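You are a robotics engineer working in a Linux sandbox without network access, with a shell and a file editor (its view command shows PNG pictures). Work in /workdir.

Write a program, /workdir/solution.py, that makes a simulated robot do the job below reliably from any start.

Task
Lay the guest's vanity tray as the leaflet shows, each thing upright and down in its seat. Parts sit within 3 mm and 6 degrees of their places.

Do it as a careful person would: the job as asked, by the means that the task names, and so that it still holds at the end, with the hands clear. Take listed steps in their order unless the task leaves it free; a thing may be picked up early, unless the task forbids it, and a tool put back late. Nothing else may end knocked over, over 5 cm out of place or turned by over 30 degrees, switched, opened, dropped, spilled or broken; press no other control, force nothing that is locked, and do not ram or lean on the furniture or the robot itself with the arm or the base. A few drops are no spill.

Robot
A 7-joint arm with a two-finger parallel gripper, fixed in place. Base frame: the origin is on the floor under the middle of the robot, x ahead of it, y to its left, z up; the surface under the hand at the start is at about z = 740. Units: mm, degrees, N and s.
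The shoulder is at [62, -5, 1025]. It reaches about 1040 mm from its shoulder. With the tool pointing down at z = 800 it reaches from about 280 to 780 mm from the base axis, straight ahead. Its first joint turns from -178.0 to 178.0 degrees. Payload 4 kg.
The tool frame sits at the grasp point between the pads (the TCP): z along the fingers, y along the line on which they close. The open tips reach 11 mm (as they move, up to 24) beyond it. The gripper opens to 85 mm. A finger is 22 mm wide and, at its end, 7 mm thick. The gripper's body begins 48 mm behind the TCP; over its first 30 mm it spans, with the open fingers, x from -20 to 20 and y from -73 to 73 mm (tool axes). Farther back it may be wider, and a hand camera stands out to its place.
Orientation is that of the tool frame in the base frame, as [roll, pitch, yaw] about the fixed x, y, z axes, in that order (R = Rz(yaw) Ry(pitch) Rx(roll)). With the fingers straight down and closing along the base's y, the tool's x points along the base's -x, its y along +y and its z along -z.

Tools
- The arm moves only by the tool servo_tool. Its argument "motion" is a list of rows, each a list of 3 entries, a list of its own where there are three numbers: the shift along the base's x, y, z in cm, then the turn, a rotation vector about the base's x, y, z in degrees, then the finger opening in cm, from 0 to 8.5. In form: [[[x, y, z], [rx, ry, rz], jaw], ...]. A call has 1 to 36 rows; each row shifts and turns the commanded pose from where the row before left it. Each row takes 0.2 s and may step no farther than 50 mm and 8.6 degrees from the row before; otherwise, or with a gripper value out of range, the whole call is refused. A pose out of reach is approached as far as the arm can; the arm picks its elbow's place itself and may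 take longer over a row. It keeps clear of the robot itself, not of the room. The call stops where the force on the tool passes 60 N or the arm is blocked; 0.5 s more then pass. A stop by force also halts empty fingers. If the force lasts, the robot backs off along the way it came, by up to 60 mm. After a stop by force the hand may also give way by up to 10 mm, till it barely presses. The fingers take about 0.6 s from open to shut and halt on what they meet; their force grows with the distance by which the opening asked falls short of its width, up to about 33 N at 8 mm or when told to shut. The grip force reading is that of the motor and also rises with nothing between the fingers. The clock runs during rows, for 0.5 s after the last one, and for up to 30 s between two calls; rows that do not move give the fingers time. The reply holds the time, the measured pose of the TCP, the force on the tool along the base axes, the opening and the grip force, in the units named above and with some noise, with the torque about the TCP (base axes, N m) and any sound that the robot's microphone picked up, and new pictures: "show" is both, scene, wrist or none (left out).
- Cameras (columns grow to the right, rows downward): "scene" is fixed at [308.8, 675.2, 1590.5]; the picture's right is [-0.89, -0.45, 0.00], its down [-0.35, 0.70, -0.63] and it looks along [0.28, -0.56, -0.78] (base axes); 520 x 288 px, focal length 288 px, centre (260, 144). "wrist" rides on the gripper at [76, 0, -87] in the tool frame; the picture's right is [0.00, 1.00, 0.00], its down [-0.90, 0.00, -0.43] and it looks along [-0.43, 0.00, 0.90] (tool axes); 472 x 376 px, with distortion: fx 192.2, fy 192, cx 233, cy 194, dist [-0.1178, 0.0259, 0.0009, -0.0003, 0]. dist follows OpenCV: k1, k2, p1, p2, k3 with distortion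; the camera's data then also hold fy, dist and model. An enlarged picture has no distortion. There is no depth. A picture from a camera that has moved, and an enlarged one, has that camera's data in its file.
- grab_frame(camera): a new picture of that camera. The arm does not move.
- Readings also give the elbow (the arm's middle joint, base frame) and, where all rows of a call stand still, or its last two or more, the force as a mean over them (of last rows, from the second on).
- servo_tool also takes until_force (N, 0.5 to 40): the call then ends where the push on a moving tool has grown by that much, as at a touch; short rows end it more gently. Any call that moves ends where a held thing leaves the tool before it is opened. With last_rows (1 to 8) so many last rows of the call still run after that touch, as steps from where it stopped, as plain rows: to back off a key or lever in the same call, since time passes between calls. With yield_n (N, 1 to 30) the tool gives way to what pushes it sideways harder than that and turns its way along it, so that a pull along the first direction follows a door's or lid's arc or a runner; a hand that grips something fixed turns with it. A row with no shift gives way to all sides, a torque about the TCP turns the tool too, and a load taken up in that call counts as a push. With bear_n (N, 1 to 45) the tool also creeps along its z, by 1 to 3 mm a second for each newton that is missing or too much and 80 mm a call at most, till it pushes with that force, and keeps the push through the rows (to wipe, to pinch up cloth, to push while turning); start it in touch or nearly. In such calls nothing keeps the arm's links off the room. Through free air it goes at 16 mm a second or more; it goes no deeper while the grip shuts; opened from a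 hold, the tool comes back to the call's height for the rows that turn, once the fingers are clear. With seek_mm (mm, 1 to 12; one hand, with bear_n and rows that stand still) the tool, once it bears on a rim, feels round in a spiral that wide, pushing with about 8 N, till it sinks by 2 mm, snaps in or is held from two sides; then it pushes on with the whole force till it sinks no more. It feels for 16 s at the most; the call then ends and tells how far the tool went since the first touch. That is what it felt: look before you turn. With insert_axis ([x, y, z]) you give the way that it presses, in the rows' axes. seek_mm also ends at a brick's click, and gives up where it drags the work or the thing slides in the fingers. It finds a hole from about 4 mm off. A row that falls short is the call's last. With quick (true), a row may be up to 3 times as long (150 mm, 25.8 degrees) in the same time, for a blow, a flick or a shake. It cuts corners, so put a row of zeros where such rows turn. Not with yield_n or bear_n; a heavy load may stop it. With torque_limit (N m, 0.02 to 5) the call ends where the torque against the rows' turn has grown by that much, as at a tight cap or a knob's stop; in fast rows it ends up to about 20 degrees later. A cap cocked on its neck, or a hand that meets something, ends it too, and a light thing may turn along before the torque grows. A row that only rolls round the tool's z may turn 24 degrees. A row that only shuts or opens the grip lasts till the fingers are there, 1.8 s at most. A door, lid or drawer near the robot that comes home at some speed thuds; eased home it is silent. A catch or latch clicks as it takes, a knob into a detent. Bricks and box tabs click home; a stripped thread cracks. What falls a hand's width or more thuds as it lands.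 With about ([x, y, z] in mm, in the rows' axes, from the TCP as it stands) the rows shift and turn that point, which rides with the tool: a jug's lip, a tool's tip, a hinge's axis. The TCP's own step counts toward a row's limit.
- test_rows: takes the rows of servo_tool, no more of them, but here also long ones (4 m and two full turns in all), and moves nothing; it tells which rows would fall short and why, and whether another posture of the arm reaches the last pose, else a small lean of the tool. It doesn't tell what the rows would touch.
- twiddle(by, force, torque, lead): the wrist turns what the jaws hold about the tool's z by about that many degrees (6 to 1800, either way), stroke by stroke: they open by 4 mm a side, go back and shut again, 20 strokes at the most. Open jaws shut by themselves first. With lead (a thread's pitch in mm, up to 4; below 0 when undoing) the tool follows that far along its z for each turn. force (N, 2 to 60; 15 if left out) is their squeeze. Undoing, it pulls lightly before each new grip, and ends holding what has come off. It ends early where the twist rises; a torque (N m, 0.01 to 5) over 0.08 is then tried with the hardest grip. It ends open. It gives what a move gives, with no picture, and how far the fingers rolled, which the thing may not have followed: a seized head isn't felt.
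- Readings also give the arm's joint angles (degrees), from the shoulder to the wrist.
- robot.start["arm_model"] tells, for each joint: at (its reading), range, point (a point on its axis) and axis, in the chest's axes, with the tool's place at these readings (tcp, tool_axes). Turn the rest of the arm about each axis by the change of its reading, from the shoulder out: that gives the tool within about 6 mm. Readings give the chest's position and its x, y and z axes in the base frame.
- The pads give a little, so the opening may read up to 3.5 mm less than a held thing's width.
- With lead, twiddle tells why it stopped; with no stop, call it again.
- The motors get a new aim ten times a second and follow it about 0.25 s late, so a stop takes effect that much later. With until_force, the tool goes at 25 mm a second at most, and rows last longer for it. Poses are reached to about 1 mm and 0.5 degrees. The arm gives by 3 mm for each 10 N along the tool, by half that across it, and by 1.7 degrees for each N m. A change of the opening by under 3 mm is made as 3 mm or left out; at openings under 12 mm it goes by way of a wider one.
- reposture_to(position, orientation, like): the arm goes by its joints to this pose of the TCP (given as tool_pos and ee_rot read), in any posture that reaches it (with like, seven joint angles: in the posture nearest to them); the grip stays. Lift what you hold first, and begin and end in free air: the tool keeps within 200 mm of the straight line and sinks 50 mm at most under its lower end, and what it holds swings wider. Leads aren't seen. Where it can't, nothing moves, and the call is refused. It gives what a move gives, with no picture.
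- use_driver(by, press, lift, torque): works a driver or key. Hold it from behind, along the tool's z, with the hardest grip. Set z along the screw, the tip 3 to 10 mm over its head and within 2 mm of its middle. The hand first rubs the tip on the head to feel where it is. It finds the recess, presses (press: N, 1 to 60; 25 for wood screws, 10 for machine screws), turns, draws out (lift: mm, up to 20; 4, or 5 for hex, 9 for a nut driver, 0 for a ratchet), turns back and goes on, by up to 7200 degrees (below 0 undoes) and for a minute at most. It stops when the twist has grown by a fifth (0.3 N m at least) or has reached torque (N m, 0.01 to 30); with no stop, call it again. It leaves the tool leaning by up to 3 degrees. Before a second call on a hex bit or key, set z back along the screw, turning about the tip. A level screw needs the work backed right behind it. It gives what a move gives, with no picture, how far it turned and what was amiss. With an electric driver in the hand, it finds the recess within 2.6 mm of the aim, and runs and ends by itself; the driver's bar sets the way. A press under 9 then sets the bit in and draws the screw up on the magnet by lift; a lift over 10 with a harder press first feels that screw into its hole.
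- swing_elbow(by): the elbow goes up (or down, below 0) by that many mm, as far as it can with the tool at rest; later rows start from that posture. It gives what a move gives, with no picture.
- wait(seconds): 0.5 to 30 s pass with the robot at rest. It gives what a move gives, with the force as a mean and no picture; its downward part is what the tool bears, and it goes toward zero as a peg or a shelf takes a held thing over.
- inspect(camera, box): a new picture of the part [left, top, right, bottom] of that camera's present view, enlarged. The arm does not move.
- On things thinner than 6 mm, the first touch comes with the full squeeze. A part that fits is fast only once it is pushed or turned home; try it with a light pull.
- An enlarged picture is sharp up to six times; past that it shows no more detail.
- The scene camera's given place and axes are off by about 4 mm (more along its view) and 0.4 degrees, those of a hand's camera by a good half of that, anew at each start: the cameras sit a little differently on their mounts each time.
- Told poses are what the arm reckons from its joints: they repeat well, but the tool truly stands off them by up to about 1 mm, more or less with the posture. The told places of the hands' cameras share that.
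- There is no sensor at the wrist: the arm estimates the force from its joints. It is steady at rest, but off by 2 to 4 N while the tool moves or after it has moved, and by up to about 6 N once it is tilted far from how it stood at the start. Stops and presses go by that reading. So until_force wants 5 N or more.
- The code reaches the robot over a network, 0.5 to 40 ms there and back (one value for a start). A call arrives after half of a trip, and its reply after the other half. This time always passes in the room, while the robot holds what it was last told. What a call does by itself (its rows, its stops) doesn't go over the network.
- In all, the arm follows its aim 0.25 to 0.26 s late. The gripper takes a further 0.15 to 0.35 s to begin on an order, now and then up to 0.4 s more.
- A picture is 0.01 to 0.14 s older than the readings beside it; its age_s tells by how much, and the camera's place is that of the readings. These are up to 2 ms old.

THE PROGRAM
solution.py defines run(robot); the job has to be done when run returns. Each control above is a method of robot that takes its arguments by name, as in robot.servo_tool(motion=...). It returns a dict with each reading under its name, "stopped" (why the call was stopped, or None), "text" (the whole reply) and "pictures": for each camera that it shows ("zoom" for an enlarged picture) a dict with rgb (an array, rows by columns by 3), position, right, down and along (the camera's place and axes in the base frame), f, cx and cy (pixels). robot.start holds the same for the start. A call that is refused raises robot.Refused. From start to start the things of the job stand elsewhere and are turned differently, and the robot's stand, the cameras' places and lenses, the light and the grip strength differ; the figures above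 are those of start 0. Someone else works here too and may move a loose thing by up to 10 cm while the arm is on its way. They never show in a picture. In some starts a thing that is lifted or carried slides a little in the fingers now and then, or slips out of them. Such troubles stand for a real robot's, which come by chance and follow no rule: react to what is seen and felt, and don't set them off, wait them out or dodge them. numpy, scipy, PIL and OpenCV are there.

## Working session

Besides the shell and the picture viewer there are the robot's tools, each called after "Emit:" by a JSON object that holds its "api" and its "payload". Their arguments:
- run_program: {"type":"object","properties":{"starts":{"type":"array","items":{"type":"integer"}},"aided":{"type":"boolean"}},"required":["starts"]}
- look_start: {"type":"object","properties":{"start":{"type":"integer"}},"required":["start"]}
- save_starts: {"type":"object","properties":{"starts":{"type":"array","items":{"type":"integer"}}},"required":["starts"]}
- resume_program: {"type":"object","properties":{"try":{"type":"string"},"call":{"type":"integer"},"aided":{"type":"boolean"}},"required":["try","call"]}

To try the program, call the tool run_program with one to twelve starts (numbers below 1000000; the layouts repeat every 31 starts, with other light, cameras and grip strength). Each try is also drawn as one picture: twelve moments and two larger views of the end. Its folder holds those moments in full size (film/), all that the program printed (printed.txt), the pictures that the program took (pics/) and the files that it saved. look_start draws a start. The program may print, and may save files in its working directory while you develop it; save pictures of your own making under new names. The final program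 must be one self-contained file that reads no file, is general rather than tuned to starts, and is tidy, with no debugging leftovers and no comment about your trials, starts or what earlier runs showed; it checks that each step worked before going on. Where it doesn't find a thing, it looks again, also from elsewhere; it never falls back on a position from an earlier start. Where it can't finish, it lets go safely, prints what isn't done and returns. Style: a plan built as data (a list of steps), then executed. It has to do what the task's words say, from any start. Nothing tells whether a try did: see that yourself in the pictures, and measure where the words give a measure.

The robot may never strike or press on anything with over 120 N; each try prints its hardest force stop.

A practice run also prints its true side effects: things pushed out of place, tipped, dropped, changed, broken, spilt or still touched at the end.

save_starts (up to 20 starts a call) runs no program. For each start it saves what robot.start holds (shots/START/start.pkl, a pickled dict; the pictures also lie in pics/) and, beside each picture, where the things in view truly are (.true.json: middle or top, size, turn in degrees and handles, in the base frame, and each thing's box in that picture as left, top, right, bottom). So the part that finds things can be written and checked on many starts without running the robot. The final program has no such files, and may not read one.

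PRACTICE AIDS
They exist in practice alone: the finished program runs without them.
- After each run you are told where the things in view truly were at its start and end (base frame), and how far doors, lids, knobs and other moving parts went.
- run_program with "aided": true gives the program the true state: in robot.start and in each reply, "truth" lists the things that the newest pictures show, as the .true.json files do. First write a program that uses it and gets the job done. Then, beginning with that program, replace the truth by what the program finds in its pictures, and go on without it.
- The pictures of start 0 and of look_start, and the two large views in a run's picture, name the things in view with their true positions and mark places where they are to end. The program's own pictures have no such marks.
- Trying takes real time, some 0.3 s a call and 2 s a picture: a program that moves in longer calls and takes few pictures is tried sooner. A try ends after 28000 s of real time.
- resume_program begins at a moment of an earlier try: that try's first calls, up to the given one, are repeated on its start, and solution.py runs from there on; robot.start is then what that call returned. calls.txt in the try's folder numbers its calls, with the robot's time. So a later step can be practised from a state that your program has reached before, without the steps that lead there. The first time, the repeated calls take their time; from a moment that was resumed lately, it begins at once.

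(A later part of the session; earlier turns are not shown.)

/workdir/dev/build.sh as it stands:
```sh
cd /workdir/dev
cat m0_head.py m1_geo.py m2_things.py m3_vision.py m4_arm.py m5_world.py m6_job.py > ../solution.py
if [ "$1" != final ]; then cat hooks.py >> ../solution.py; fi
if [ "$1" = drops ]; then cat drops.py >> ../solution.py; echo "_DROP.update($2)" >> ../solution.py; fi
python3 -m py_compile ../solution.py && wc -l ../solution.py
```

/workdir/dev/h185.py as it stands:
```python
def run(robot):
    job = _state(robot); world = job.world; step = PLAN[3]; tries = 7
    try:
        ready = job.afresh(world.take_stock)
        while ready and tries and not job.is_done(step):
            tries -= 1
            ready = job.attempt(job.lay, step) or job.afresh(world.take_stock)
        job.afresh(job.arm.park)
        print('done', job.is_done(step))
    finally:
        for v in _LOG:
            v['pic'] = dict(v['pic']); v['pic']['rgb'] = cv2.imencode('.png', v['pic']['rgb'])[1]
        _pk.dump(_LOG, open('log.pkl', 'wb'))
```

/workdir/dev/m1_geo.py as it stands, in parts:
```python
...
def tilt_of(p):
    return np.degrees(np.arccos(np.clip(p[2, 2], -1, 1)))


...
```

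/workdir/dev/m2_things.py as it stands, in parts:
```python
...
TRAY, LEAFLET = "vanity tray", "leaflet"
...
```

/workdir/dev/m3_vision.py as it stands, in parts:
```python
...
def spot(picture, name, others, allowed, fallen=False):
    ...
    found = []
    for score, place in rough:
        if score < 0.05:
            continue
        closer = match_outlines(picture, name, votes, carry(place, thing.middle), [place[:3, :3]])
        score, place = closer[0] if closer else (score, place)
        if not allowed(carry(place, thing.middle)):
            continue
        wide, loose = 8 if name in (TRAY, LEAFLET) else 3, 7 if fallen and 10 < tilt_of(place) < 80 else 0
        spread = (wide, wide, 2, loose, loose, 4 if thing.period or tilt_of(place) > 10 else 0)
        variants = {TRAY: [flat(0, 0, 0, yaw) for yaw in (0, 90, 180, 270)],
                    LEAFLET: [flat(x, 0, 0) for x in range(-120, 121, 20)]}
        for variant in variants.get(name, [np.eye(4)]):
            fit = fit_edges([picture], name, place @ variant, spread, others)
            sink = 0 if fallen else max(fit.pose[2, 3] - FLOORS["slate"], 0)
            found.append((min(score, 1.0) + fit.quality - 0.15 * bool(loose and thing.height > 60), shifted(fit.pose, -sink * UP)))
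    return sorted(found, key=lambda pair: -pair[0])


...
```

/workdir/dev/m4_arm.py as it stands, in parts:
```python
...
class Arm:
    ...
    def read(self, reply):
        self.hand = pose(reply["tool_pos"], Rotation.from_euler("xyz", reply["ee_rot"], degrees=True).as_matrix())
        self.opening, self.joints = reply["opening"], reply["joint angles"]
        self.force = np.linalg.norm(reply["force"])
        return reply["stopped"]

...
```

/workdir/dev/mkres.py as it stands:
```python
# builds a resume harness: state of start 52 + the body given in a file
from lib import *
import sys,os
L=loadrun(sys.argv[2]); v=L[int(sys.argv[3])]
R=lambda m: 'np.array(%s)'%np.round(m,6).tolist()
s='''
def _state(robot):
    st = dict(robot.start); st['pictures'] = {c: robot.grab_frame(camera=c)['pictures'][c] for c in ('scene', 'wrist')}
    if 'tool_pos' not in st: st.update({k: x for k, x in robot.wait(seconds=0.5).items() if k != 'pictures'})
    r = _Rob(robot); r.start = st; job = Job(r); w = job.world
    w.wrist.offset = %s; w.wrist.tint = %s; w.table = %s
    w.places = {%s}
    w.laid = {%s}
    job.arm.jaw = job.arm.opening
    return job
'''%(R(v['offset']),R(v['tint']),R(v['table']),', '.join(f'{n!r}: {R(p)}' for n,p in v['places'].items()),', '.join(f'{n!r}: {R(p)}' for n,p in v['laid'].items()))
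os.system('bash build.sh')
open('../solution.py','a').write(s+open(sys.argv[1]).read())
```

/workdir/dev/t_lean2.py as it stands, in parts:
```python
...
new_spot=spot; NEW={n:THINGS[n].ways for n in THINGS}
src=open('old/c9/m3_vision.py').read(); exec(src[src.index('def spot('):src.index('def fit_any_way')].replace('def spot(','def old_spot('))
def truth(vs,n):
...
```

```bash
cd /workdir/dev; python3 - <<'E'
s=open('m3_vision.py').read()
old='''        wide, loose = 8 if name in (TRAY, LEAFLET) else 3, 7 if fallen and 10 < tilt_of(place) < 80 else 0
'''
new='''        leaning = fallen and 10 < tilt_of(place) < 80
        doubt = 0.15 if leaning and thing.height > 60 else 0    # a tall part seldom comes to rest leaning
        wide, loose = 8 if name in (TRAY, LEAFLET) else 3, 7 if leaning else 0
'''
assert old in s; s=s.replace(old,new)
old='''fit.quality - 0.15 * bool(loose and thing.height > 60), shifted'''
assert old in s; s=s.replace(old,'fit.quality - doubt, shifted')
open('m3_vision.py','w').write(s)
E
diff old/c9/m3_vision.py m3_vision.py; diff old/c9/m2_things.py m2_things.py; for m in m0_head m1_geo m4_arm m5_world m6_job; do diff old/c9/$m.py $m.py; done
awk 'length>128' m*_*.py; ls -d /workdir/*/ | tail -20; ls /workdir/*/05[3-5]* -d 2>/dev/null
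python3 mkres.py h185.py 054_start185 29
```

```text
299,302c299,305
<     while heat.max() > 0.12 and len(rough) < 18:
<         seed = ground[np.unravel_index(heat.argmax(), heat.shape)]
<         heat[np.linalg.norm(ground - seed, axis=-1) < 0.9 * thing.radius] = 0
<         rough += match_outlines(picture, name, votes, seed, sum(attitudes_of(name, fallen), []))[:3]
---
>     for attitudes in attitudes_of(name, fallen):
>         matches, left = [], heat.copy()
>         while left.max() > 0.12 and len(matches) < 18:
>             seed = ground[np.unravel_index(left.argmax(), left.shape)]
>             left[np.linalg.norm(ground - seed, axis=-1) < 0.9 * thing.radius] = 0
>             matches += match_outlines(picture, name, votes, seed, attitudes)[:3]
>         rough += sorted(matches, key=lambda pair: -pair[0])[:3 if fallen else 2]
304c307
<     for score, place in sorted(rough, key=lambda pair: -pair[0])[:5 if fallen else 2]:
---
>     for score, place in rough:
306c309
<             break
---
>             continue
311,312c314,317
<         wide = 8 if name in (TRAY, LEAFLET) else 3
<         spread = (wide, wide, 2, 0, 0, 4 if thing.period or tilt_of(place) > 10 else 0)
---
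>         leaning = fallen and 10 < tilt_of(place) < 80
>         doubt = 0.15 if leaning and thing.height > 60 else 0    # a tall part seldom comes to rest leaning
>         wide, loose = 8 if name in (TRAY, LEAFLET) else 3, 7 if leaning else 0
>         spread = (wide, wide, 2, loose, loose, 4 if thing.period or tilt_of(place) > 10 else 0)
318c323
<             found.append((min(score, 1.0) + fit.quality, shifted(fit.pose, -sink * UP)))
---
>             found.append((min(score, 1.0) + fit.quality - doubt, shifted(fit.pose, -sink * UP)))
9c9
<     ways: tuple = ()    # rotation vectors of the ways in which it can lie on its side
---
>     ways: tuple = ()    # rotation vectors of the ways in which it can lie on its side or lean
66c66
<                               {"pink": 2, "pale": 0.4, "paper": 0.6}, 0, ((90, 0, 0),)),
---
>                               {"pink": 2, "pale": 0.4, "paper": 0.6}, 0, ((90, 0, 0), (68, 0, 0), (45, 0, 0), (22, 0, 0))),
68c68
<                         {"teal": 1, "yellow": -0.2, "black": 0}, 0, ((90, 0, 0),)),
---
>                         {"teal": 1, "yellow": -0.2, "black": 0}, 0, ((90, 0, 0), (68, 0, 0), (22, 0, 0))),
73c73
<                          {"pale": 1, "paper": 1, "black": 0}, 0, ((90, 0, 0),)),
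---
>                          {"pale": 1, "paper": 1, "black": 0}, 0, ((90, 0, 0), (68, 0, 0), (22, 0, 0))),
/workdir/__pycache__/
/workdir/dev/
/workdir/pics/
/workdir/runs/
/workdir/shots/
/workdir/start0/
/workdir/v/
/workdir/runs/053_start182
/workdir/runs/053_start183
/workdir/runs/053_start184
/workdir/runs/053_start185
/workdir/runs/053_start186
/workdir/runs/053_start187
/workdir/runs/053_start188
/workdir/runs/053_start189
/workdir/runs/053_start190
/workdir/runs/054_start185
/workdir/runs/055_start185
1885 ../solution.py
```

Emit:
{"api": "resume_program", "payload": {"try": "053_start185", "call": 104, "aided": true}}

```text
start 185: the program ran to its end; ended at 315 s after 69 calls; force stops 0; side effects: none; picture: runs/056_start185/film.png
truly, at the start (base frame, mm): vanity tray middle [669.0, 109.0, 751.0], turned -59.0 degrees; divider strip middle [626.0, 371.0, 762.0], turned -160.0 degrees; soap rest middle [539.0, 435.0, 756.0], turned -70.0 degrees; guest soap middle [652.0, 476.0, 760.0], turned -70.0 degrees; lotion miniature middle [647.0, -125.0, 785.0], turned -83.0 degrees; cotton jar middle [742.0, -208.0, 780.0], turned -83.0 degrees; jar stopper middle [652.0, -219.0, 759.0], turned -83.0 degrees; pumice stone middle [576.0, -170.0, 758.0], turned -83.0 degrees; rinsing cup middle [731.0, -115.0, 786.0], turned -83.0 degrees
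truly, at the end (base frame, mm): vanity tray middle [671.0, 109.0, 751.0], turned -60.0 degrees; divider strip middle [664.0, 106.0, 764.0], turned 120.0 degrees; soap rest middle [689.0, 178.0, 758.0], turned -59.0 degrees; guest soap middle [689.0, 178.0, 766.0], turned -60.0 degrees; lotion miniature middle [716.0, 132.0, 787.0], turned -84.0 degrees; cotton jar middle [742.0, -208.0, 780.0], turned -83.0 degrees; jar stopper middle [653.0, -219.0, 759.0], turned -83.0 degrees; pumice stone middle [576.0, -170.0, 758.0], turned -83.0 degrees; rinsing cup middle [731.0, -115.0, 786.0], turned -83.0 degrees; jar parts tray middle [662.0, -170.0, 746.0], turned -83.0 degrees
done True
```

```bash
cd /workdir/dev; bash build.sh drops "dict(parts=['lotion','cotton','cup'], p=1, far=1)"; cat hooks.py
```

```text
1968 ../solution.py


# ======== development hooks
import pickle as _pk, time as _tm
_LOG = []; _F = open('dbg.txt', 'w'); _ST = {'t': 0, 'truth': {}, 'n': 0, 'job': None}
def _p(*a):
    print(*a, file=_F); _F.flush()
def _r(v, n=1): return np.round(np.asarray(v, float), n).tolist()
def _ps(p): return f"{_r(p[:3,3])} yaw {yaw_of(p):.1f} tilt {tilt_of(p):.1f}"
def _truth(r):
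    j = _ST['job']
    for t in r.get('truth') or []:
        n = t['name']; o = _ST['truth'].get(n); held = j is not None and j.arm.held is not None and j.part == n
        if o and (np.abs(np.subtract(o['centre'], t['centre'])).max() > 1.5 or abs(o['tilt'] - t['tilt']) > 1):
            small = np.abs(np.subtract(o['centre'], t['centre'])).max() < 8 and t['tilt'] < 3
            _p('      TRUTH' if held or small else '      MOVED', n, t['centre'], 'yaw', t['yaw'], 'tilt', t['tilt'], t['foot_top_z'], 'was', o['centre'])
        _ST['truth'][n] = t
        if held and np.linalg.norm(np.subtract(t['centre'], _ST['hand'][:3, 3])) < 45:
            c = carry(inverse(_ST['hand']), t['centre']); o = _ST.get('inhand')
            if o is not None and o[0] == n and np.linalg.norm(c - o[1]) > 2.2: _p('      SLID', n, _r(c - o[1]), 'tilt', t['tilt'], 'was', o[2])
            _ST['inhand'] = (n, c, t['tilt'])
    if j is not None and j.arm.held is None: _ST['inhand'] = None
class _Rob:
    def __init__(s, r): s.r = r; s.start = r.start; s.Refused = r.Refused; _truth(r.start)
    def __getattr__(s, k):
        def f(**kw):
            r = getattr(s.r, k)(**kw); _ST['n'] += 1
            if 'tool_pos' in r:
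                m = kw.get('motion'); _ST['hand'] = pose(r['tool_pos'], Rotation.from_euler('xyz', r['ee_rot'], degrees=True).as_matrix())
                _p(f"  #{_ST['n']} t={r['t']:.0f}", len(m) if m else k, *[f'{a[:5]}={b}' for a, b in kw.items() if a != 'motion' and m], _r(r['tool_pos']), _r(r['ee_rot']), 'F', _r(r['force']), 'op', r['opening'], 'J' + ','.join(str(int(a)) for a in r['joint angles']), (r['stopped'] or '')[:17], r.get('sound') or '')
                if 'out of reach' in r['text']: _p('      STOP short', r['text'].split('out of reach')[1][:130].split('\n')[0])
                if k == 'reposture_to': _p('   NOTE reposture')
                if r['stopped'] and 'as much as was asked' not in r['stopped']: _p('      STOP', r['stopped'])
            else:
                _p(f"  #{_ST['n']} pic", len(_LOG))
                j = _ST['job']; a = j.arm; w = j.world
                _LOG.append(dict(pic=list(r['pictures'].values())[0], cam=kw['camera'], hand=a.hand, opening=a.opening, truth=r.get('truth'), places=dict(w.places), laid=dict(w.laid), held=a.held, part=j.part, offset=w.wrist.offset, tint=w.wrist.tint, fits=[], n=_ST['n'], stack=list(_ST['stack']), spots=list(w.spots), table=w.table))
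            _truth(r)
            return r
        return f
_fit0 = fit_edges
def fit_edges(pictures, name, guess, spread, others, frame=None):
    f = _fit0(pictures, name, guess, spread, others, frame)
    if not _ST.get('quiet'):
        d = inverse(guess) @ f.pose
        _p(f"      fit {name} {tuple(round(float(s),1) if s%1 else int(s) for s in spread)} q={f.quality:.2f}/{f.score:.2f} {_ps(f.pose)} by {_r((f.pose-guess)[:3,3])}")
        for v in _LOG[::-1]:
            if any(v['pic']['rgb'] is p.rgb for p in pictures):
                v['fits'].append((name, f.pose, f.quality, guess, tuple(spread), dict(others), frame))
    return f
_spot0 = spot
def spot(picture, name, *a, **k):
    _ST['quiet'] = 1; r = _spot0(picture, name, *a, **k); _ST['quiet'] = 0
    if r and r[0][0] > 0.9: _p(f"      spot {name} {r[0][0]:.2f} {_ps(r[0][1])}")
    return r
_ST['stack'] = []
def _wrapped(f, name):
    def g(*a, **k):
        _p(name, *[x.part if isinstance(x, Step) else x for x in a if isinstance(x, (Step, str))])
        _ST['stack'].append(name); n0 = _ST['n']
        try: r = f(*a, **k)
        except Mishap as m:
            if not getattr(m, 'seen', 0): _p('MISHAP', name, m); m.seen = 1
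            raise
        finally: _ST['stack'].pop()
        if name == 'centre':
            if _ST['n'] > n0: _p('   NOTE centred', _ST['n'] - n0, 'calls')
        elif isinstance(r, (bool, np.bool_)) and not r: _p('   NOTE', name, 'false', *[x.part if isinstance(x, Step) else x for x in a if isinstance(x, (Step, str))])
        if name == 'way_out': _p('   NOTE way out', None if r is None else _r(r))
        if name.startswith('grasp'): _p('   NOTE no grasp' if r is None else f"   {'NOTE' if name[-1]=='e' else '->'} lean {np.degrees(np.arctan2(r.grip[2,0],-r.grip[2,2])):.0f} opening {r.opening} target {'' if r.target is None else _ps(r.target)}")
        return r
    return g
for _c, _ns in ((World, ('survey', 'take_stock', 'trace', 'review', 'seated')), (Job, ('approach', 'take', 'put', 'let_go', 'lay', 'set_down', 'free_hand', 'tip_over', 'move_aside', 'tamp', 'press_home', 'slide_clear', 'let_sink', 'centre'))):
    for _n in _ns: setattr(_c, _n, _wrapped(getattr(_c, _n), _n))
grasp_for_seat = _wrapped(grasp_for_seat, 'grasp_for_seat'); grasp_for_table = _wrapped(grasp_for_table, 'grasp_for_table'); way_out = _wrapped(way_out, 'way_out')
_init0 = Job.__init__
def _init(self, robot): _init0(self, robot); _ST['job'] = self
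Job.__init__ = _init
_run0 = run
def run(robot):
    t = _tm.process_time()
    try: _run0(_Rob(robot))
    finally:
        _p('END cpu', round(_tm.process_time() - t, 1))
        for v in _LOG:
            v['pic'] = dict(v['pic']); v['pic']['rgb'] = cv2.imencode('.png', v['pic']['rgb'])[1]
        _pk.dump(_LOG, open('log.pkl', 'wb'))
```

Emit:
{"api": "run_program", "payload": {"starts": [160,163,166,169,172,178], "aided": true}}

```text
start 160: the program ran to its end; ended at 467 s after 249 calls; force stops 0; side effects: none; picture: runs/057_start160/film.png
truly, at the start (base frame, mm): vanity tray middle [605.0, 103.0, 751.0], turned -74.0 degrees; divider strip middle [573.0, 298.0, 762.0], turned 178.0 degrees; soap rest middle [517.0, 390.0, 756.0], turned -92.0 degrees; guest soap middle [637.0, 386.0, 760.0], turned -92.0 degrees; lotion miniature middle [569.0, -168.0, 785.0], turned -79.0 degrees; cotton jar middle [671.0, -244.0, 780.0], turned -79.0 degrees; jar stopper middle [583.0, -262.0, 759.0], turned -79.0 degrees; pumice stone middle [503.0, -219.0, 758.0], turned -79.0 degrees; rinsing cup middle [653.0, -152.0, 786.0], turned -79.0 degrees; jar parts tray middle [588.0, -213.0, 746.0], turned -79.0 degrees
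truly, at the end (base frame, mm): vanity tray middle [606.0, 105.0, 751.0], turned -75.0 degrees; divider strip middle [600.0, 103.0, 764.0], turned 105.0 degrees; soap rest middle [642.0, 167.0, 758.0], turned -75.0 degrees; guest soap middle [643.0, 167.0, 766.0], turned -75.0 degrees; lotion miniature middle [552.0, -49.0, 753.0], turned -85.0 degrees; cotton jar middle [671.0, -244.0, 780.0], turned -79.0 degrees; jar stopper middle [583.0, -262.0, 759.0], turned -79.0 degrees; pumice stone middle [503.0, -219.0, 758.0], turned -79.0 degrees; rinsing cup middle [653.0, -152.0, 786.0], turned -79.0 degrees; jar parts tray middle [588.0, -213.0, 746.0], turned -79.0 degrees; soap parts tray middle [575.0, 353.0, 748.0], turned -92.0 degrees
Trouble: dropped on purpose.
Trouble: the fingers met something on the way to the lotion miniature.
Trouble: the fingers met something on the way to the lotion miniature.
Trouble: there is no room to take the lotion miniature.
Trouble: there is no room to take the lotion miniature.
Trouble: there is no room to take the lotion miniature.
Trouble: there is no room to take the lotion miniature.
Not laid: lotion miniature, cotton jar, jar stopper, pumice stone, rinsing cup.

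start 163: the program ran to its end; ended at 666 s after 344 calls; force stops 0; side effects: none; picture: runs/057_start163/film.png
truly, at the start (base frame, mm): vanity tray middle [561.0, 165.0, 751.0], turned -97.0 degrees; divider strip middle [472.0, 384.0, 762.0], turned 161.0 degrees; soap rest middle [444.0, 489.0, 756.0], turned -109.0 degrees; guest soap middle [557.0, 450.0, 760.0], turned -109.0 degrees; lotion miniature middle [528.0, -84.0, 785.0], turned -70.0 degrees; cotton jar middle [639.0, -144.0, 780.0], turned -70.0 degrees; jar stopper middle [555.0, -174.0, 759.0], turned -70.0 degrees; pumice stone middle [470.0, -144.0, 758.0], turned -70.0 degrees; rinsing cup middle [608.0, -56.0, 786.0], turned -70.0 degrees; jar parts tray middle [553.0, -125.0, 746.0], turned -70.0 degrees
truly, at the end (base frame, mm): vanity tray middle [563.0, 165.0, 751.0], turned -97.0 degrees; divider strip middle [556.0, 165.0, 764.0], turned -97.0 degrees; soap rest middle [619.0, 209.0, 758.0], turned -97.0 degrees; guest soap middle [618.0, 209.0, 766.0], turned -96.0 degrees; lotion miniature middle [614.0, 156.0, 787.0], turned -60.0 degrees; cotton jar middle [607.0, 100.0, 782.0], turned -177.0 degrees; jar stopper middle [608.0, 100.0, 825.0], turned -47.0 degrees; pumice stone middle [502.0, 130.0, 760.0], turned 83.0 degrees; rinsing cup middle [512.0, 222.0, 788.0], turned 167.0 degrees; jar parts tray middle [553.0, -125.0, 746.0], turned -70.0 degrees; soap parts tray middle [489.0, 436.0, 748.0], turned -109.0 degrees
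Trouble: dropped on purpose.
Trouble: dropped on purpose.
Trouble: dropped on purpose.
The tray is laid.

start 166: the program ran to its end; ended at 598 s after 300 calls; force stops 0; side effects: none; picture: runs/057_start166/film.png
truly, at the start (base frame, mm): vanity tray middle [662.0, 14.0, 751.0], turned -94.0 degrees; divider strip middle [679.0, 263.0, 762.0], turned -154.0 degrees; soap rest middle [586.0, 318.0, 756.0], turned -64.0 degrees; guest soap middle [693.0, 371.0, 760.0], turned -64.0 degrees; lotion miniature middle [626.0, -179.0, 785.0], turned -88.0 degrees; cotton jar middle [715.0, -269.0, 780.0], turned -88.0 degrees; jar stopper middle [625.0, -273.0, 759.0], turned -88.0 degrees; pumice stone middle [553.0, -219.0, 758.0], turned -88.0 degrees; rinsing cup middle [711.0, -175.0, 786.0], turned -88.0 degrees; jar parts tray middle [638.0, -225.0, 746.0], turned -88.0 degrees
truly, at the end (base frame, mm): vanity tray middle [682.0, 11.0, 751.0], turned -91.0 degrees; divider strip middle [674.0, 12.0, 764.0], turned -91.0 degrees; soap rest middle [733.0, 61.0, 758.0], turned -91.0 degrees; guest soap middle [733.0, 61.0, 766.0], turned -90.0 degrees; lotion miniature middle [690.0, -13.0, 759.0], turned 180.0 degrees; cotton jar middle [715.0, -269.0, 780.0], turned -88.0 degrees; jar stopper middle [625.0, -273.0, 759.0], turned -88.0 degrees; pumice stone middle [553.0, -219.0, 758.0], turned -88.0 degrees; rinsing cup middle [711.0, -175.0, 786.0], turned -88.0 degrees; jar parts tray middle [638.0, -225.0, 746.0], turned -88.0 degrees
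Trouble: dropped on purpose.
Trouble: the fingers did not close on the lotion miniature.
Trouble: the fingers did not close on the lotion miniature.
Trouble: the fingers did not close on the lotion miniature.
Trouble: the fingers did not close on the lotion miniature.
Trouble: the fingers did not close on the lotion miniature.
Trouble: the fingers did not close on the lotion miniature.
Not laid: lotion miniature, cotton jar, jar stopper, pumice stone, rinsing cup.

start 169: the program ran to its end; ended at 467 s after 248 calls; force stops 0; side effects: none; picture: runs/057_start169/film.png
truly, at the start (base frame, mm): vanity tray middle [587.0, 120.0, 751.0], turned -94.0 degrees; divider strip middle [551.0, 305.0, 762.0], turned 179.0 degrees; soap rest middle [493.0, 395.0, 756.0], turned -91.0 degrees; guest soap middle [613.0, 394.0, 760.0], turned -91.0 degrees; lotion miniature middle [610.0, -104.0, 785.0], turned -80.0 degrees; cotton jar middle [709.0, -183.0, 780.0], turned -80.0 degrees; jar stopper middle [621.0, -198.0, 759.0], turned -80.0 degrees; pumice stone middle [542.0, -153.0, 758.0], turned -80.0 degrees; rinsing cup middle [694.0, -90.0, 786.0], turned -80.0 degrees; soap parts tray middle [552.0, 360.0, 748.0], turned -91.0 degrees
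truly, at the end (base frame, mm): vanity tray middle [588.0, 121.0, 751.0], turned -94.0 degrees; divider strip middle [581.0, 121.0, 764.0], turned -94.0 degrees; soap rest middle [642.0, 168.0, 758.0], turned -94.0 degrees; guest soap middle [642.0, 167.0, 766.0], turned -94.0 degrees; lotion miniature middle [625.0, 21.0, 803.0], turned -72.0 degrees; cotton jar middle [709.0, -183.0, 780.0], turned -80.0 degrees; jar stopper middle [621.0, -198.0, 759.0], turned -80.0 degrees; pumice stone middle [542.0, -153.0, 758.0], turned -80.0 degrees; rinsing cup middle [694.0, -90.0, 786.0], turned -80.0 degrees; jar parts tray middle [627.0, -149.0, 746.0], turned -80.0 degrees; soap parts tray middle [552.0, 360.0, 748.0], turned -91.0 degrees
Trouble: dropped on purpose.
Trouble: the lotion miniature cannot be made out.
Trouble: the lotion miniature is gone from its place.
Trouble: the lotion miniature is gone from its place.
Trouble: the lotion miniature is gone from its place.
Trouble: the lotion miniature is gone from its place.
Trouble: the lotion miniature is gone from its place.
Not laid: lotion miniature, cotton jar, jar stopper, pumice stone, rinsing cup.

start 172: the program ran to its end; ended at 825 s after 388 calls; force stops 0; side effects: none; picture: runs/057_start172/film.png
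truly, at the start (base frame, mm): vanity tray middle [635.0, 120.0, 751.0], turned -90.0 degrees; divider strip middle [581.0, 294.0, 762.0], turned 178.0 degrees; soap rest middle [523.0, 386.0, 756.0], turned -92.0 degrees; guest soap middle [643.0, 383.0, 760.0], turned -92.0 degrees; lotion miniature middle [638.0, -104.0, 785.0], turned -70.0 degrees; cotton jar middle [749.0, -165.0, 780.0], turned -70.0 degrees; jar stopper middle [665.0, -195.0, 759.0], turned -70.0 degrees; pumice stone middle [580.0, -164.0, 758.0], turned -70.0 degrees; rinsing cup middle [718.0, -76.0, 786.0], turned -70.0 degrees; soap parts tray middle [582.0, 349.0, 748.0], turned -92.0 degrees
truly, at the end (base frame, mm): vanity tray middle [635.0, 120.0, 751.0], turned -90.0 degrees; divider strip middle [629.0, 119.0, 764.0], turned -90.0 degrees; soap rest middle [686.0, 170.0, 758.0], turned -90.0 degrees; guest soap middle [686.0, 170.0, 766.0], turned -90.0 degrees; lotion miniature middle [687.0, 117.0, 787.0], turned 119.0 degrees; cotton jar middle [731.0, -96.0, 865.0], turned -50.0 degrees; jar stopper middle [665.0, -195.0, 759.0], turned -70.0 degrees; pumice stone middle [580.0, -164.0, 758.0], turned -70.0 degrees; rinsing cup middle [718.0, -76.0, 786.0], turned -70.0 degrees; soap parts tray middle [582.0, 350.0, 748.0], turned -92.0 degrees; jar parts tray middle [663.0, -145.0, 746.0], turned -70.0 degrees
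Trouble: dropped on purpose.
Trouble: dropped on purpose.
Trouble: the cotton jar cannot be made out.
Trouble: the cotton jar cannot be made out.
Trouble: the cotton jar cannot be made out.
Trouble: the cotton jar cannot be made out.
Trouble: the cotton jar cannot be made out.
Trouble: the cotton jar cannot be made out.
Not laid: cotton jar, jar stopper, pumice stone, rinsing cup.

start 178: the program ran to its end; ended at 800 s after 399 calls; force stops 0; side effects: none; picture: runs/057_start178/film.png
truly, at the start (base frame, mm): vanity tray middle [618.0, 199.0, 751.0], turned -94.0 degrees; divider strip middle [571.0, 390.0, 762.0], turned 179.0 degrees; soap rest middle [512.0, 481.0, 756.0], turned -91.0 degrees; guest soap middle [632.0, 480.0, 760.0], turned -91.0 degrees; lotion miniature middle [606.0, -79.0, 785.0], turned -101.0 degrees; cotton jar middle [671.0, -188.0, 780.0], turned -101.0 degrees; jar stopper middle [583.0, -170.0, 759.0], turned -101.0 degrees; pumice stone middle [525.0, -101.0, 758.0], turned -101.0 degrees; rinsing cup middle [689.0, -96.0, 786.0], turned -101.0 degrees; jar parts tray middle [607.0, -127.0, 746.0], turned -101.0 degrees
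truly, at the end (base frame, mm): vanity tray middle [633.0, 201.0, 751.0], turned -89.0 degrees; divider strip middle [626.0, 202.0, 764.0], turned -89.0 degrees; soap rest middle [683.0, 251.0, 758.0], turned -90.0 degrees; guest soap middle [682.0, 251.0, 766.0], turned -90.0 degrees; lotion miniature middle [642.0, 184.0, 769.0], turned -120.0 degrees; cotton jar middle [671.0, -188.0, 780.0], turned -101.0 degrees; jar stopper middle [583.0, -170.0, 759.0], turned -101.0 degrees; pumice stone middle [525.0, -101.0, 758.0], turned -101.0 degrees; rinsing cup middle [689.0, -96.0, 786.0], turned -101.0 degrees; jar parts tray middle [607.0, -127.0, 746.0], turned -101.0 degrees; soap parts tray middle [571.0, 446.0, 748.0], turned -91.0 degrees
Trouble: dropped on purpose.
Trouble: the part slipped out of the fingers.
Trouble: the part slipped out of the fingers.
Trouble: the fingers did not close on the lotion miniature.
Trouble: the fingers did not close on the lotion miniature.
Trouble: the fingers did not close on the lotion miniature.
Trouble: the fingers did not close on the lotion miniature.
Trouble: the fingers did not close on the lotion miniature.
Not laid: lotion miniature, cotton jar, jar stopper, pumice stone, rinsing cup.
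```

View /workdir/runs/057_start160/film.png

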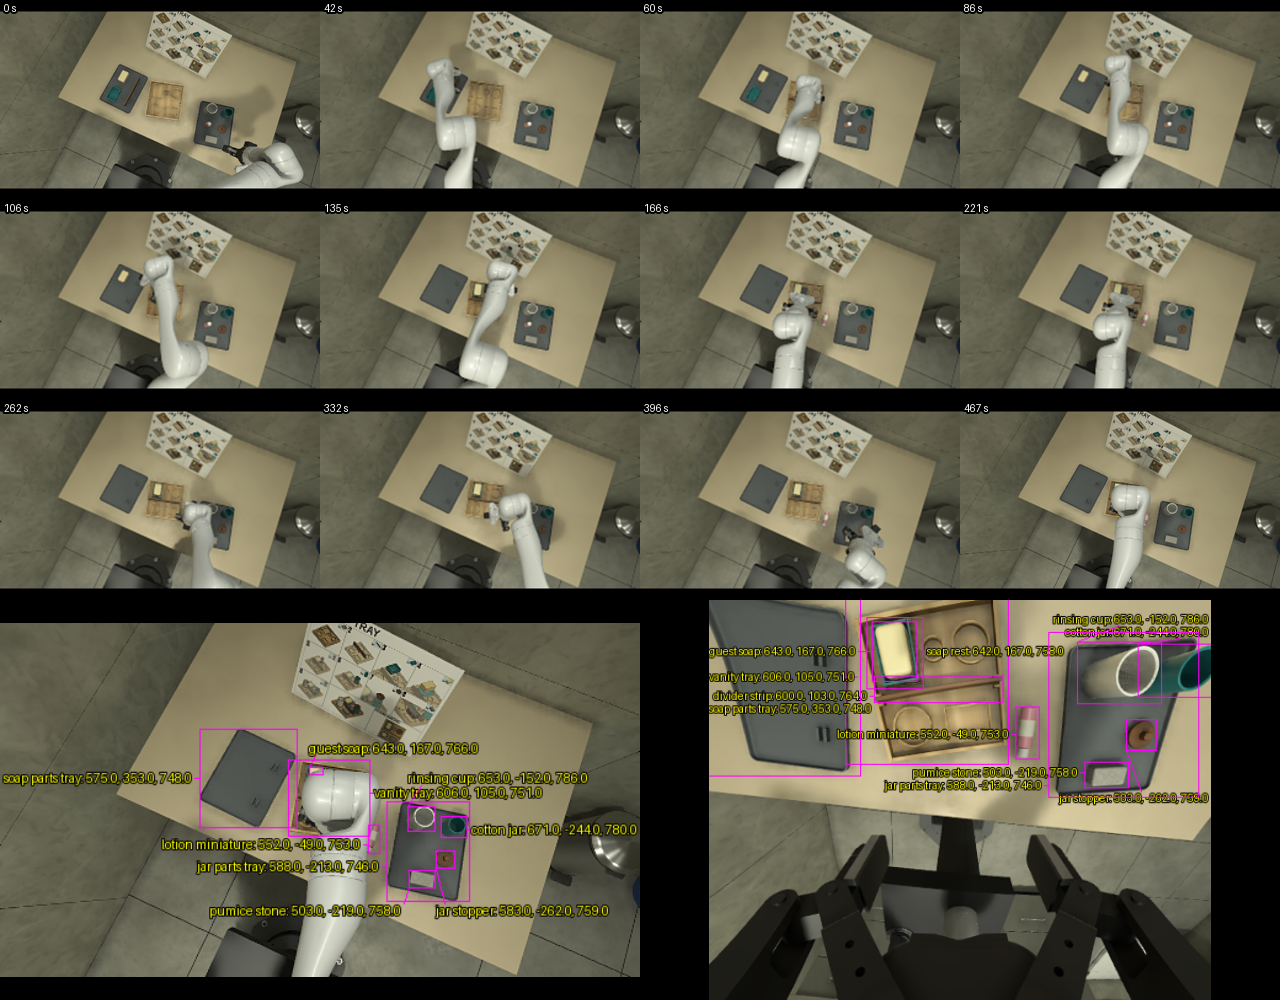

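```bash
cd /workdir/runs; for s in 160 166 169 172 178; do echo == $s; ls 057_start$s | tr '\n' ' '; echo; sed -n '/NOTE DROP/,$p' 057_start$s/dbg.txt | grep -E 'NOTE|MISHAP|MOVED|STOP|spot ' | cut -c1-190 | head -30; done; cat ../dev/lib.py; cat ../dev/show.py
```

```text
== 160
calls.txt dbg.txt film film.png log.pkl pics printed.txt solution.py 
   NOTE DROP lotion miniature h 32 tilt 0
      MOVED lotion miniature [552.0, -49.0, 753.0] yaw -85.0 tilt 90 [735.0, 770.0] was [607.0, -47.0, 817.0]
MISHAP lay dropped on purpose
   NOTE seated false lotion miniature
      spot lotion miniature 1.59 [590.3, -50.9, 756.8] yaw -88.3 tilt 90.0
      spot lotion miniature 1.64 [591.4, -42.1, 756.9] yaw -84.2 tilt 90.0
   NOTE lean -90 opening 38.2 target [613.2, 393.7, 756.7] yaw -54.6 tilt 90.0
MISHAP approach the fingers met something on the way to the lotion miniature
   NOTE lean -90 opening 38.2 target [608.0, 399.0, 756.7] yaw -53.9 tilt 90.0
MISHAP approach the fingers met something on the way to the lotion miniature
   NOTE no grasp
   NOTE move_aside false lotion miniature
MISHAP lay there is no room to take the lotion miniature
   NOTE no grasp
   NOTE move_aside false lotion miniature
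MISHAP lay there is no room to take the lotion miniature
   NOTE no grasp
   NOTE move_aside false lotion miniature
MISHAP lay there is no room to take the lotion miniature
   NOTE no grasp
   NOTE move_aside false lotion miniature
MISHAP lay there is no room to take the lotion miniature
== 166
calls.txt dbg.txt film film.png log.pkl pics printed.txt solution.py 
   NOTE DROP lotion miniature h 50 tilt 0
      MOVED lotion miniature [671.0, -12.0, 759.0] yaw 175.0 tilt 91 [742.0, 775.0] was [676.0, -73.0, 851.0]
MISHAP lay dropped on purpose
   NOTE seated false lotion miniature
      spot lotion miniature 1.48 [667.6, -51.5, 757.3] yaw 174.8 tilt 90.0
      spot lotion miniature 1.50 [671.6, 30.8, 756.9] yaw 0.5 tilt 90.0
   NOTE lean 60 opening 50.2 target [630.0, 325.0, 744.0] yaw 119.7 tilt 0.0
      MOVED lotion miniature [673.0, -12.0, 759.0] yaw 177.0 tilt 91 [742.0, 775.0] was [671.0, -12.0, 759.0]
MISHAP take the fingers did not close on the lotion miniature
   NOTE lean 60 opening 50.2 target [630.0, 325.0, 744.0] yaw 119.7 tilt 0.0
      MOVED lotion miniature [677.0, -12.0, 759.0] yaw 177.0 tilt 91 [742.0, 776.0] was [674.0, -12.0, 759.0]
MISHAP take the fingers did not close on the lotion miniature
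   NOTE lean 60 opening 50.2 target [630.0, 325.0, 744.0] yaw 119.7 tilt 0.0
      MOVED lotion miniature [680.0, -12.0, 759.0] yaw 178.0 tilt 90 [742.0, 775.0] was [677.0, -12.0, 759.0]
MISHAP take the fingers did not close on the lotion miniature
   NOTE lean 60 opening 50.2 target [630.0, 325.0, 744.0] yaw 119.7 tilt 0.0
      MOVED lotion miniature [684.0, -12.0, 759.0] yaw 179.0 tilt 91 [742.0, 775.0] was [680.0, -12.0, 759.0]
MISHAP take the fingers did not close on the lotion miniature
   NOTE lean 60 opening 50.2 target [630.0, 325.0, 744.0] yaw 119.7 tilt 0.0
      STOP short , approached as far as the arm can: row 23 (row 23: joint 6 at its end (1 is at the shoulder); short by 2.0 mm and 5.0 degrees)
      MOVED lotion miniature [687.0, -13.0, 759.0] yaw 179.0 tilt 91 [742.0, 775.0] was [684.0, -12.0, 759.0]
MISHAP take the fingers did not close on the lotion miniature
   NOTE lean 60 opening 50.2 target [630.0, 325.0, 744.0] yaw 119.7 tilt 0.0
      STOP short , approached as far as the arm can: row 22 (row 22: joint 6 at its end (1 is at the shoulder); short by 2.0 mm and 6.0 degrees)
      MOVED lotion miniature [691.0, -13.0, 759.0] yaw 180.0 tilt 91 [743.0, 776.0] was [688.0, -13.0, 759.0]
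MISHAP take the fingers did not close on the lotion miniature
== 169
calls.txt dbg.txt film film.png log.pkl pics printed.txt solution.py 
   NOTE DROP lotion miniature h 40 tilt 0
      MOVED lotion miniature [624.0, 20.0, 803.0] yaw -72.0 tilt 1 [762.0, 845.0] was [626.0, 21.0, 837.0]
MISHAP lay dropped on purpose
   NOTE seated false lotion miniature
      spot lotion miniature 1.46 [640.4, 60.1, 749.0] yaw -23.9 tilt 21.0
      spot lotion miniature 1.40 [638.8, -1.3, 745.6] yaw -144.0 tilt 13.5
MISHAP trace the lotion miniature cannot be made out
   NOTE seated false lotion miniature
      spot lotion miniature 1.49 [640.6, 59.7, 748.9] yaw -24.0 tilt 20.6
      spot lotion miniature 1.36 [638.4, -0.5, 745.6] yaw -144.0 tilt 13.2
MISHAP approach the lotion miniature is gone from its place
   NOTE seated false lotion miniature
      spot lotion miniature 1.48 [640.4, 59.9, 748.9] yaw -24.0 tilt 21.0
      spot lotion miniature 1.29 [638.8, -0.8, 746.0] yaw -144.0 tilt 13.2
      spot lotion miniature 1.01 [618.0, 20.3, 744.0] yaw 0.0 tilt 0.0
MISHAP approach the lotion miniature is gone from its place
   NOTE seated false lotion miniature
      spot lotion miniature 1.41 [640.5, 59.6, 749.2] yaw -23.9 tilt 20.9
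      spot lotion miniature 1.35 [638.5, -1.5, 745.5] yaw -132.2 tilt 13.4
      spot lotion miniature 0.95 [616.7, 20.4, 744.0] yaw 0.0 tilt 0.0
MISHAP approach the lotion miniature is gone from its place
   NOTE seated false lotion miniature
      spot lotion miniature 1.42 [640.5, 60.0, 749.2] yaw -23.9 tilt 21.2
      spot lotion miniature 1.32 [639.2, -1.4, 745.5] yaw -144.0 tilt 13.5
      spot lotion miniature 0.93 [616.9, 20.4, 744.0] yaw 0.0 tilt 0.0
MISHAP approach the lotion miniature is gone from its place
   NOTE seated false lotion miniature
      spot lotion miniature 1.43 [640.5, 59.4, 748.7] yaw -23.9 tilt 20.4
      spot lotion miniature 1.33 [639.0, -1.1, 745.7] yaw -144.0 tilt 13.4
      spot lotion miniature 1.04 [617.5, 20.6, 744.0] yaw 0.0 tilt 0.0
== 172
calls.txt dbg.txt film film.png log.pkl pics printed.txt solution.py 
   NOTE DROP lotion miniature h 60 tilt 0
      MOVED lotion miniature [645.0, -24.0, 779.0] yaw -62.0 tilt 38 [736.0, 822.0] was [654.0, -30.0, 816.0]
MISHAP lay dropped on purpose
      MOVED lotion miniature [644.0, -35.0, 763.0] yaw -33.0 tilt 74 [735.0, 791.0] was [645.0, -24.0, 779.0]
   NOTE seated false lotion miniature
      spot lotion miniature 1.41 [642.9, 1.3, 756.6] yaw -1.3 tilt 74.1
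      spot lotion miniature 1.67 [644.3, 0.8, 756.8] yaw 1.2 tilt 90.0
   NOTE lean -30 opening 31.0 target [580.0, 370.0, 744.0] yaw -144.6 tilt 0.0
   NOTE DROP cotton jar h 43 tilt 0
      MOVED cotton jar [731.0, -96.0, 865.0] yaw -50.0 tilt 0 [829.0, 901.0] was [730.0, -95.0, 882.0]
MISHAP lay dropped on purpose
   NOTE seated false cotton jar
      spot cotton jar 0.93 [796.0, -75.2, 766.4] yaw 129.0 tilt 90.0
      spot cotton jar 0.93 [777.9, -141.7, 768.6] yaw 48.3 tilt 90.0
      spot cotton jar 1.18 [718.4, -214.0, 768.4] yaw 111.7 tilt 90.0
      spot cotton jar 0.93 [796.0, -75.2, 766.4] yaw 129.0 tilt 90.0
      spot cotton jar 0.93 [777.9, -141.7, 768.6] yaw 48.3 tilt 90.0
      spot cotton jar 1.18 [718.4, -214.0, 768.4] yaw 111.7 tilt 90.0
MISHAP trace the cotton jar cannot be made out
   NOTE seated false cotton jar
      spot cotton jar 0.98 [800.9, -73.9, 767.9] yaw 130.3 tilt 90.0
      spot cotton jar 0.96 [777.6, -141.6, 768.2] yaw 48.1 tilt 90.0
      spot cotton jar 1.21 [719.4, -215.9, 768.6] yaw 112.0 tilt 90.0
MISHAP trace the cotton jar cannot be made out
   NOTE seated false cotton jar
      spot cotton jar 0.98 [800.8, -73.5, 767.7] yaw 131.3 tilt 90.0
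      spot cotton jar 0.95 [777.8, -141.8, 768.8] yaw 48.1 tilt 90.0
      spot cotton jar 1.19 [719.1, -215.7, 768.5] yaw 111.8 tilt 90.0
      spot cotton jar 0.98 [800.8, -73.5, 767.7] yaw 131.3 tilt 90.0
      spot cotton jar 0.95 [777.8, -141.8, 768.8] yaw 48.1 tilt 90.0
== 178
calls.txt dbg.txt film film.png log.pkl pics printed.txt solution.py 
   NOTE DROP lotion miniature h 56 tilt 0
      MOVED lotion miniature [667.0, 178.0, 799.0] yaw -85.0 tilt 1 [758.0, 840.0] was [667.0, 178.0, 831.0]
MISHAP lay dropped on purpose
   NOTE seated false lotion miniature
      spot lotion miniature 1.67 [674.5, 186.4, 747.6] yaw -48.0 tilt 3.9
      spot lotion miniature 1.47 [706.3, 151.0, 748.2] yaw -120.7 tilt 30.4
   NOTE lean 0 opening 50.2 target [530.0, 470.0, 744.0] yaw -75.0 tilt 0.0
      STOP stopped in row 7: the held thing left the tool; the commanded pose is now the measured one
      MOVED divider strip [610.0, 202.0, 764.0] yaw -94.0 tilt 4 [746.0, 782.0] was [612.0, 200.0, 764.0]
MISHAP set_down the part slipped out of the fingers
   NOTE seated false lotion miniature
   NOTE seated false guest soap
      spot lotion miniature 1.55 [626.1, 159.6, 760.4] yaw 177.6 tilt 90.0
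      spot lotion miniature 1.34 [629.6, 159.0, 757.0] yaw -175.3 tilt 72.8
   NOTE lean 0 opening 85 target [440.0, 245.0, 740.0] yaw 32.8 tilt 0.0
      STOP stopped in row 7: the held thing left the tool; the commanded pose is now the measured one
      MOVED lotion miniature [627.0, 189.0, 769.0] yaw -118.0 tilt 75 [744.0, 794.0] was [627.0, 195.0, 770.0]
MISHAP set_down the part slipped out of the fingers
   NOTE seated false guest soap
      spot guest soap 1.67 [571.9, 256.3, 745.6] yaw 58.2 tilt 0.0
      spot guest soap 1.70 [577.9, 240.2, 745.6] yaw 49.4 tilt 0.0
   NOTE lean 0 opening 66 target [450.0, 50.0, 740.0] yaw 97.3 tilt 0.0
   NOTE approach false guest soap
   NOTE lean 0 opening 66 target [450.0, 50.0, 740.0] yaw 97.3 tilt 0.0
   NOTE reposture
   NOTE lean 60 opening 50.2 target [705.0, 25.0, 740.0] yaw 92.2 tilt 0.0
      MOVED lotion miniature [630.0, 187.0, 769.0] yaw -128.0 tilt 74 [743.0, 795.0] was [627.0, 189.0, 769.0]
MISHAP take the fingers did not close on the lotion miniature
   NOTE lean 60 opening 50.2 target [700.0, 30.0, 740.0] yaw 92.7 tilt 0.0
      MOVED lotion miniature [633.0, 186.0, 769.0] yaw -128.0 tilt 74 [743.0, 795.0] was [630.0, 187.0, 769.0]
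import glob,pickle,time
for _f in ('m0_head','m1_geo','m2_things','m3_vision','m4_arm','m5_world','m6_job'):
    exec(compile(open(f'/workdir/dev/{_f}.py').read(),f'/workdir/dev/{_f}.py','exec'))
def draw(pic,items,others={},k=2):
    im=cv2.resize(pic.rgb[:,:,::-1],None,fx=k,fy=k,interpolation=cv2.INTER_CUBIC)
    for n,p in items:
        P,uv,nn=pic.edges(n,p,{a:b for a,b in others.items() if a!=n})
        if len(P)==0: continue
        o,s=pic.ridges(uv,nn,4,3); ok=(s*np.exp(-.5*(o/.8)**2)).max(1)>.2
        for a,g in zip(uv,ok): cv2.circle(im,tuple(np.round((a+.5)*k-.5).astype(int)),1 if k>1 else 0,(0,255,0) if g else (0,0,255),-1)
    return im
def grid(ims,cols,out):
    h=max(i.shape[0] for i in ims); w=max(i.shape[1] for i in ims); M=np.zeros((h*((len(ims)+cols-1)//cols),w*cols,3),np.uint8)
    for k,i in enumerate(ims): M[k//cols*h:k//cols*h+i.shape[0],k%cols*w:k%cols*w+i.shape[1]]=i
    cv2.imwrite('/workdir/v/'+out,M)
def load6(f):
    L=pickle.load(open(f,'rb')); T={t['name']:t for v in L for t in v['truth']}
    cams={'scene':Camera('scene',L[0]['pic']),'wrist':Camera('wrist',L[1]['pic'])}
    P=[(v['tag'],Picture(cams[v['cam']],v['pic'],pose(v['p'],v['R']),v['opening'])) for v in L]
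    return P,{n:flat(*t['centre'][:2],t['foot_top_z'][0],t['yaw']) for n,t in T.items()}

def loadrun(d):
    L=pickle.load(open(f'/workdir/runs/{d}/log.pkl','rb')); P=[]
    for v in L:
        v['pic']['rgb']=cv2.imdecode(v['pic']['rgb'],1)
        c=Camera(v['cam'],v['pic'])
        if v['cam']=='wrist': c.offset=v['offset']; c.tint=v['tint']
        v['P']=Picture(c,v['pic'],v['hand'],v['opening'])
        v['T']={t['name']:t for t in v['truth'] or []}
    return L
from lib import *
import sys
# show.py k cols run:idx,idx ...   (r: raw)
k=float(sys.argv[1]); ims=[]
for a in sys.argv[3:]:
  run_,idx=a.split(':'); L=loadrun(run_)
  for i in idx.split(','):
    raw=i.endswith('r'); v=L[int(i.rstrip('r'))]; best={}
    for f in v['fits']:
        if f[0] not in best or f[2]>best[f[0]][2]+.04: best[f[0]]=f
    oth=dict(v['places']); oth.update({n:f[1] for n,f in best.items()})
    im=draw(v['P'],[] if raw else [(n,f[1]) for n,f in best.items()],oth,k=k)
    cv2.putText(im,run_[4:]+':'+i,(5,22),0,.7,(255,255,255),2); ims.append(im)
grid(ims,int(sys.argv[2]),'a.png')
```

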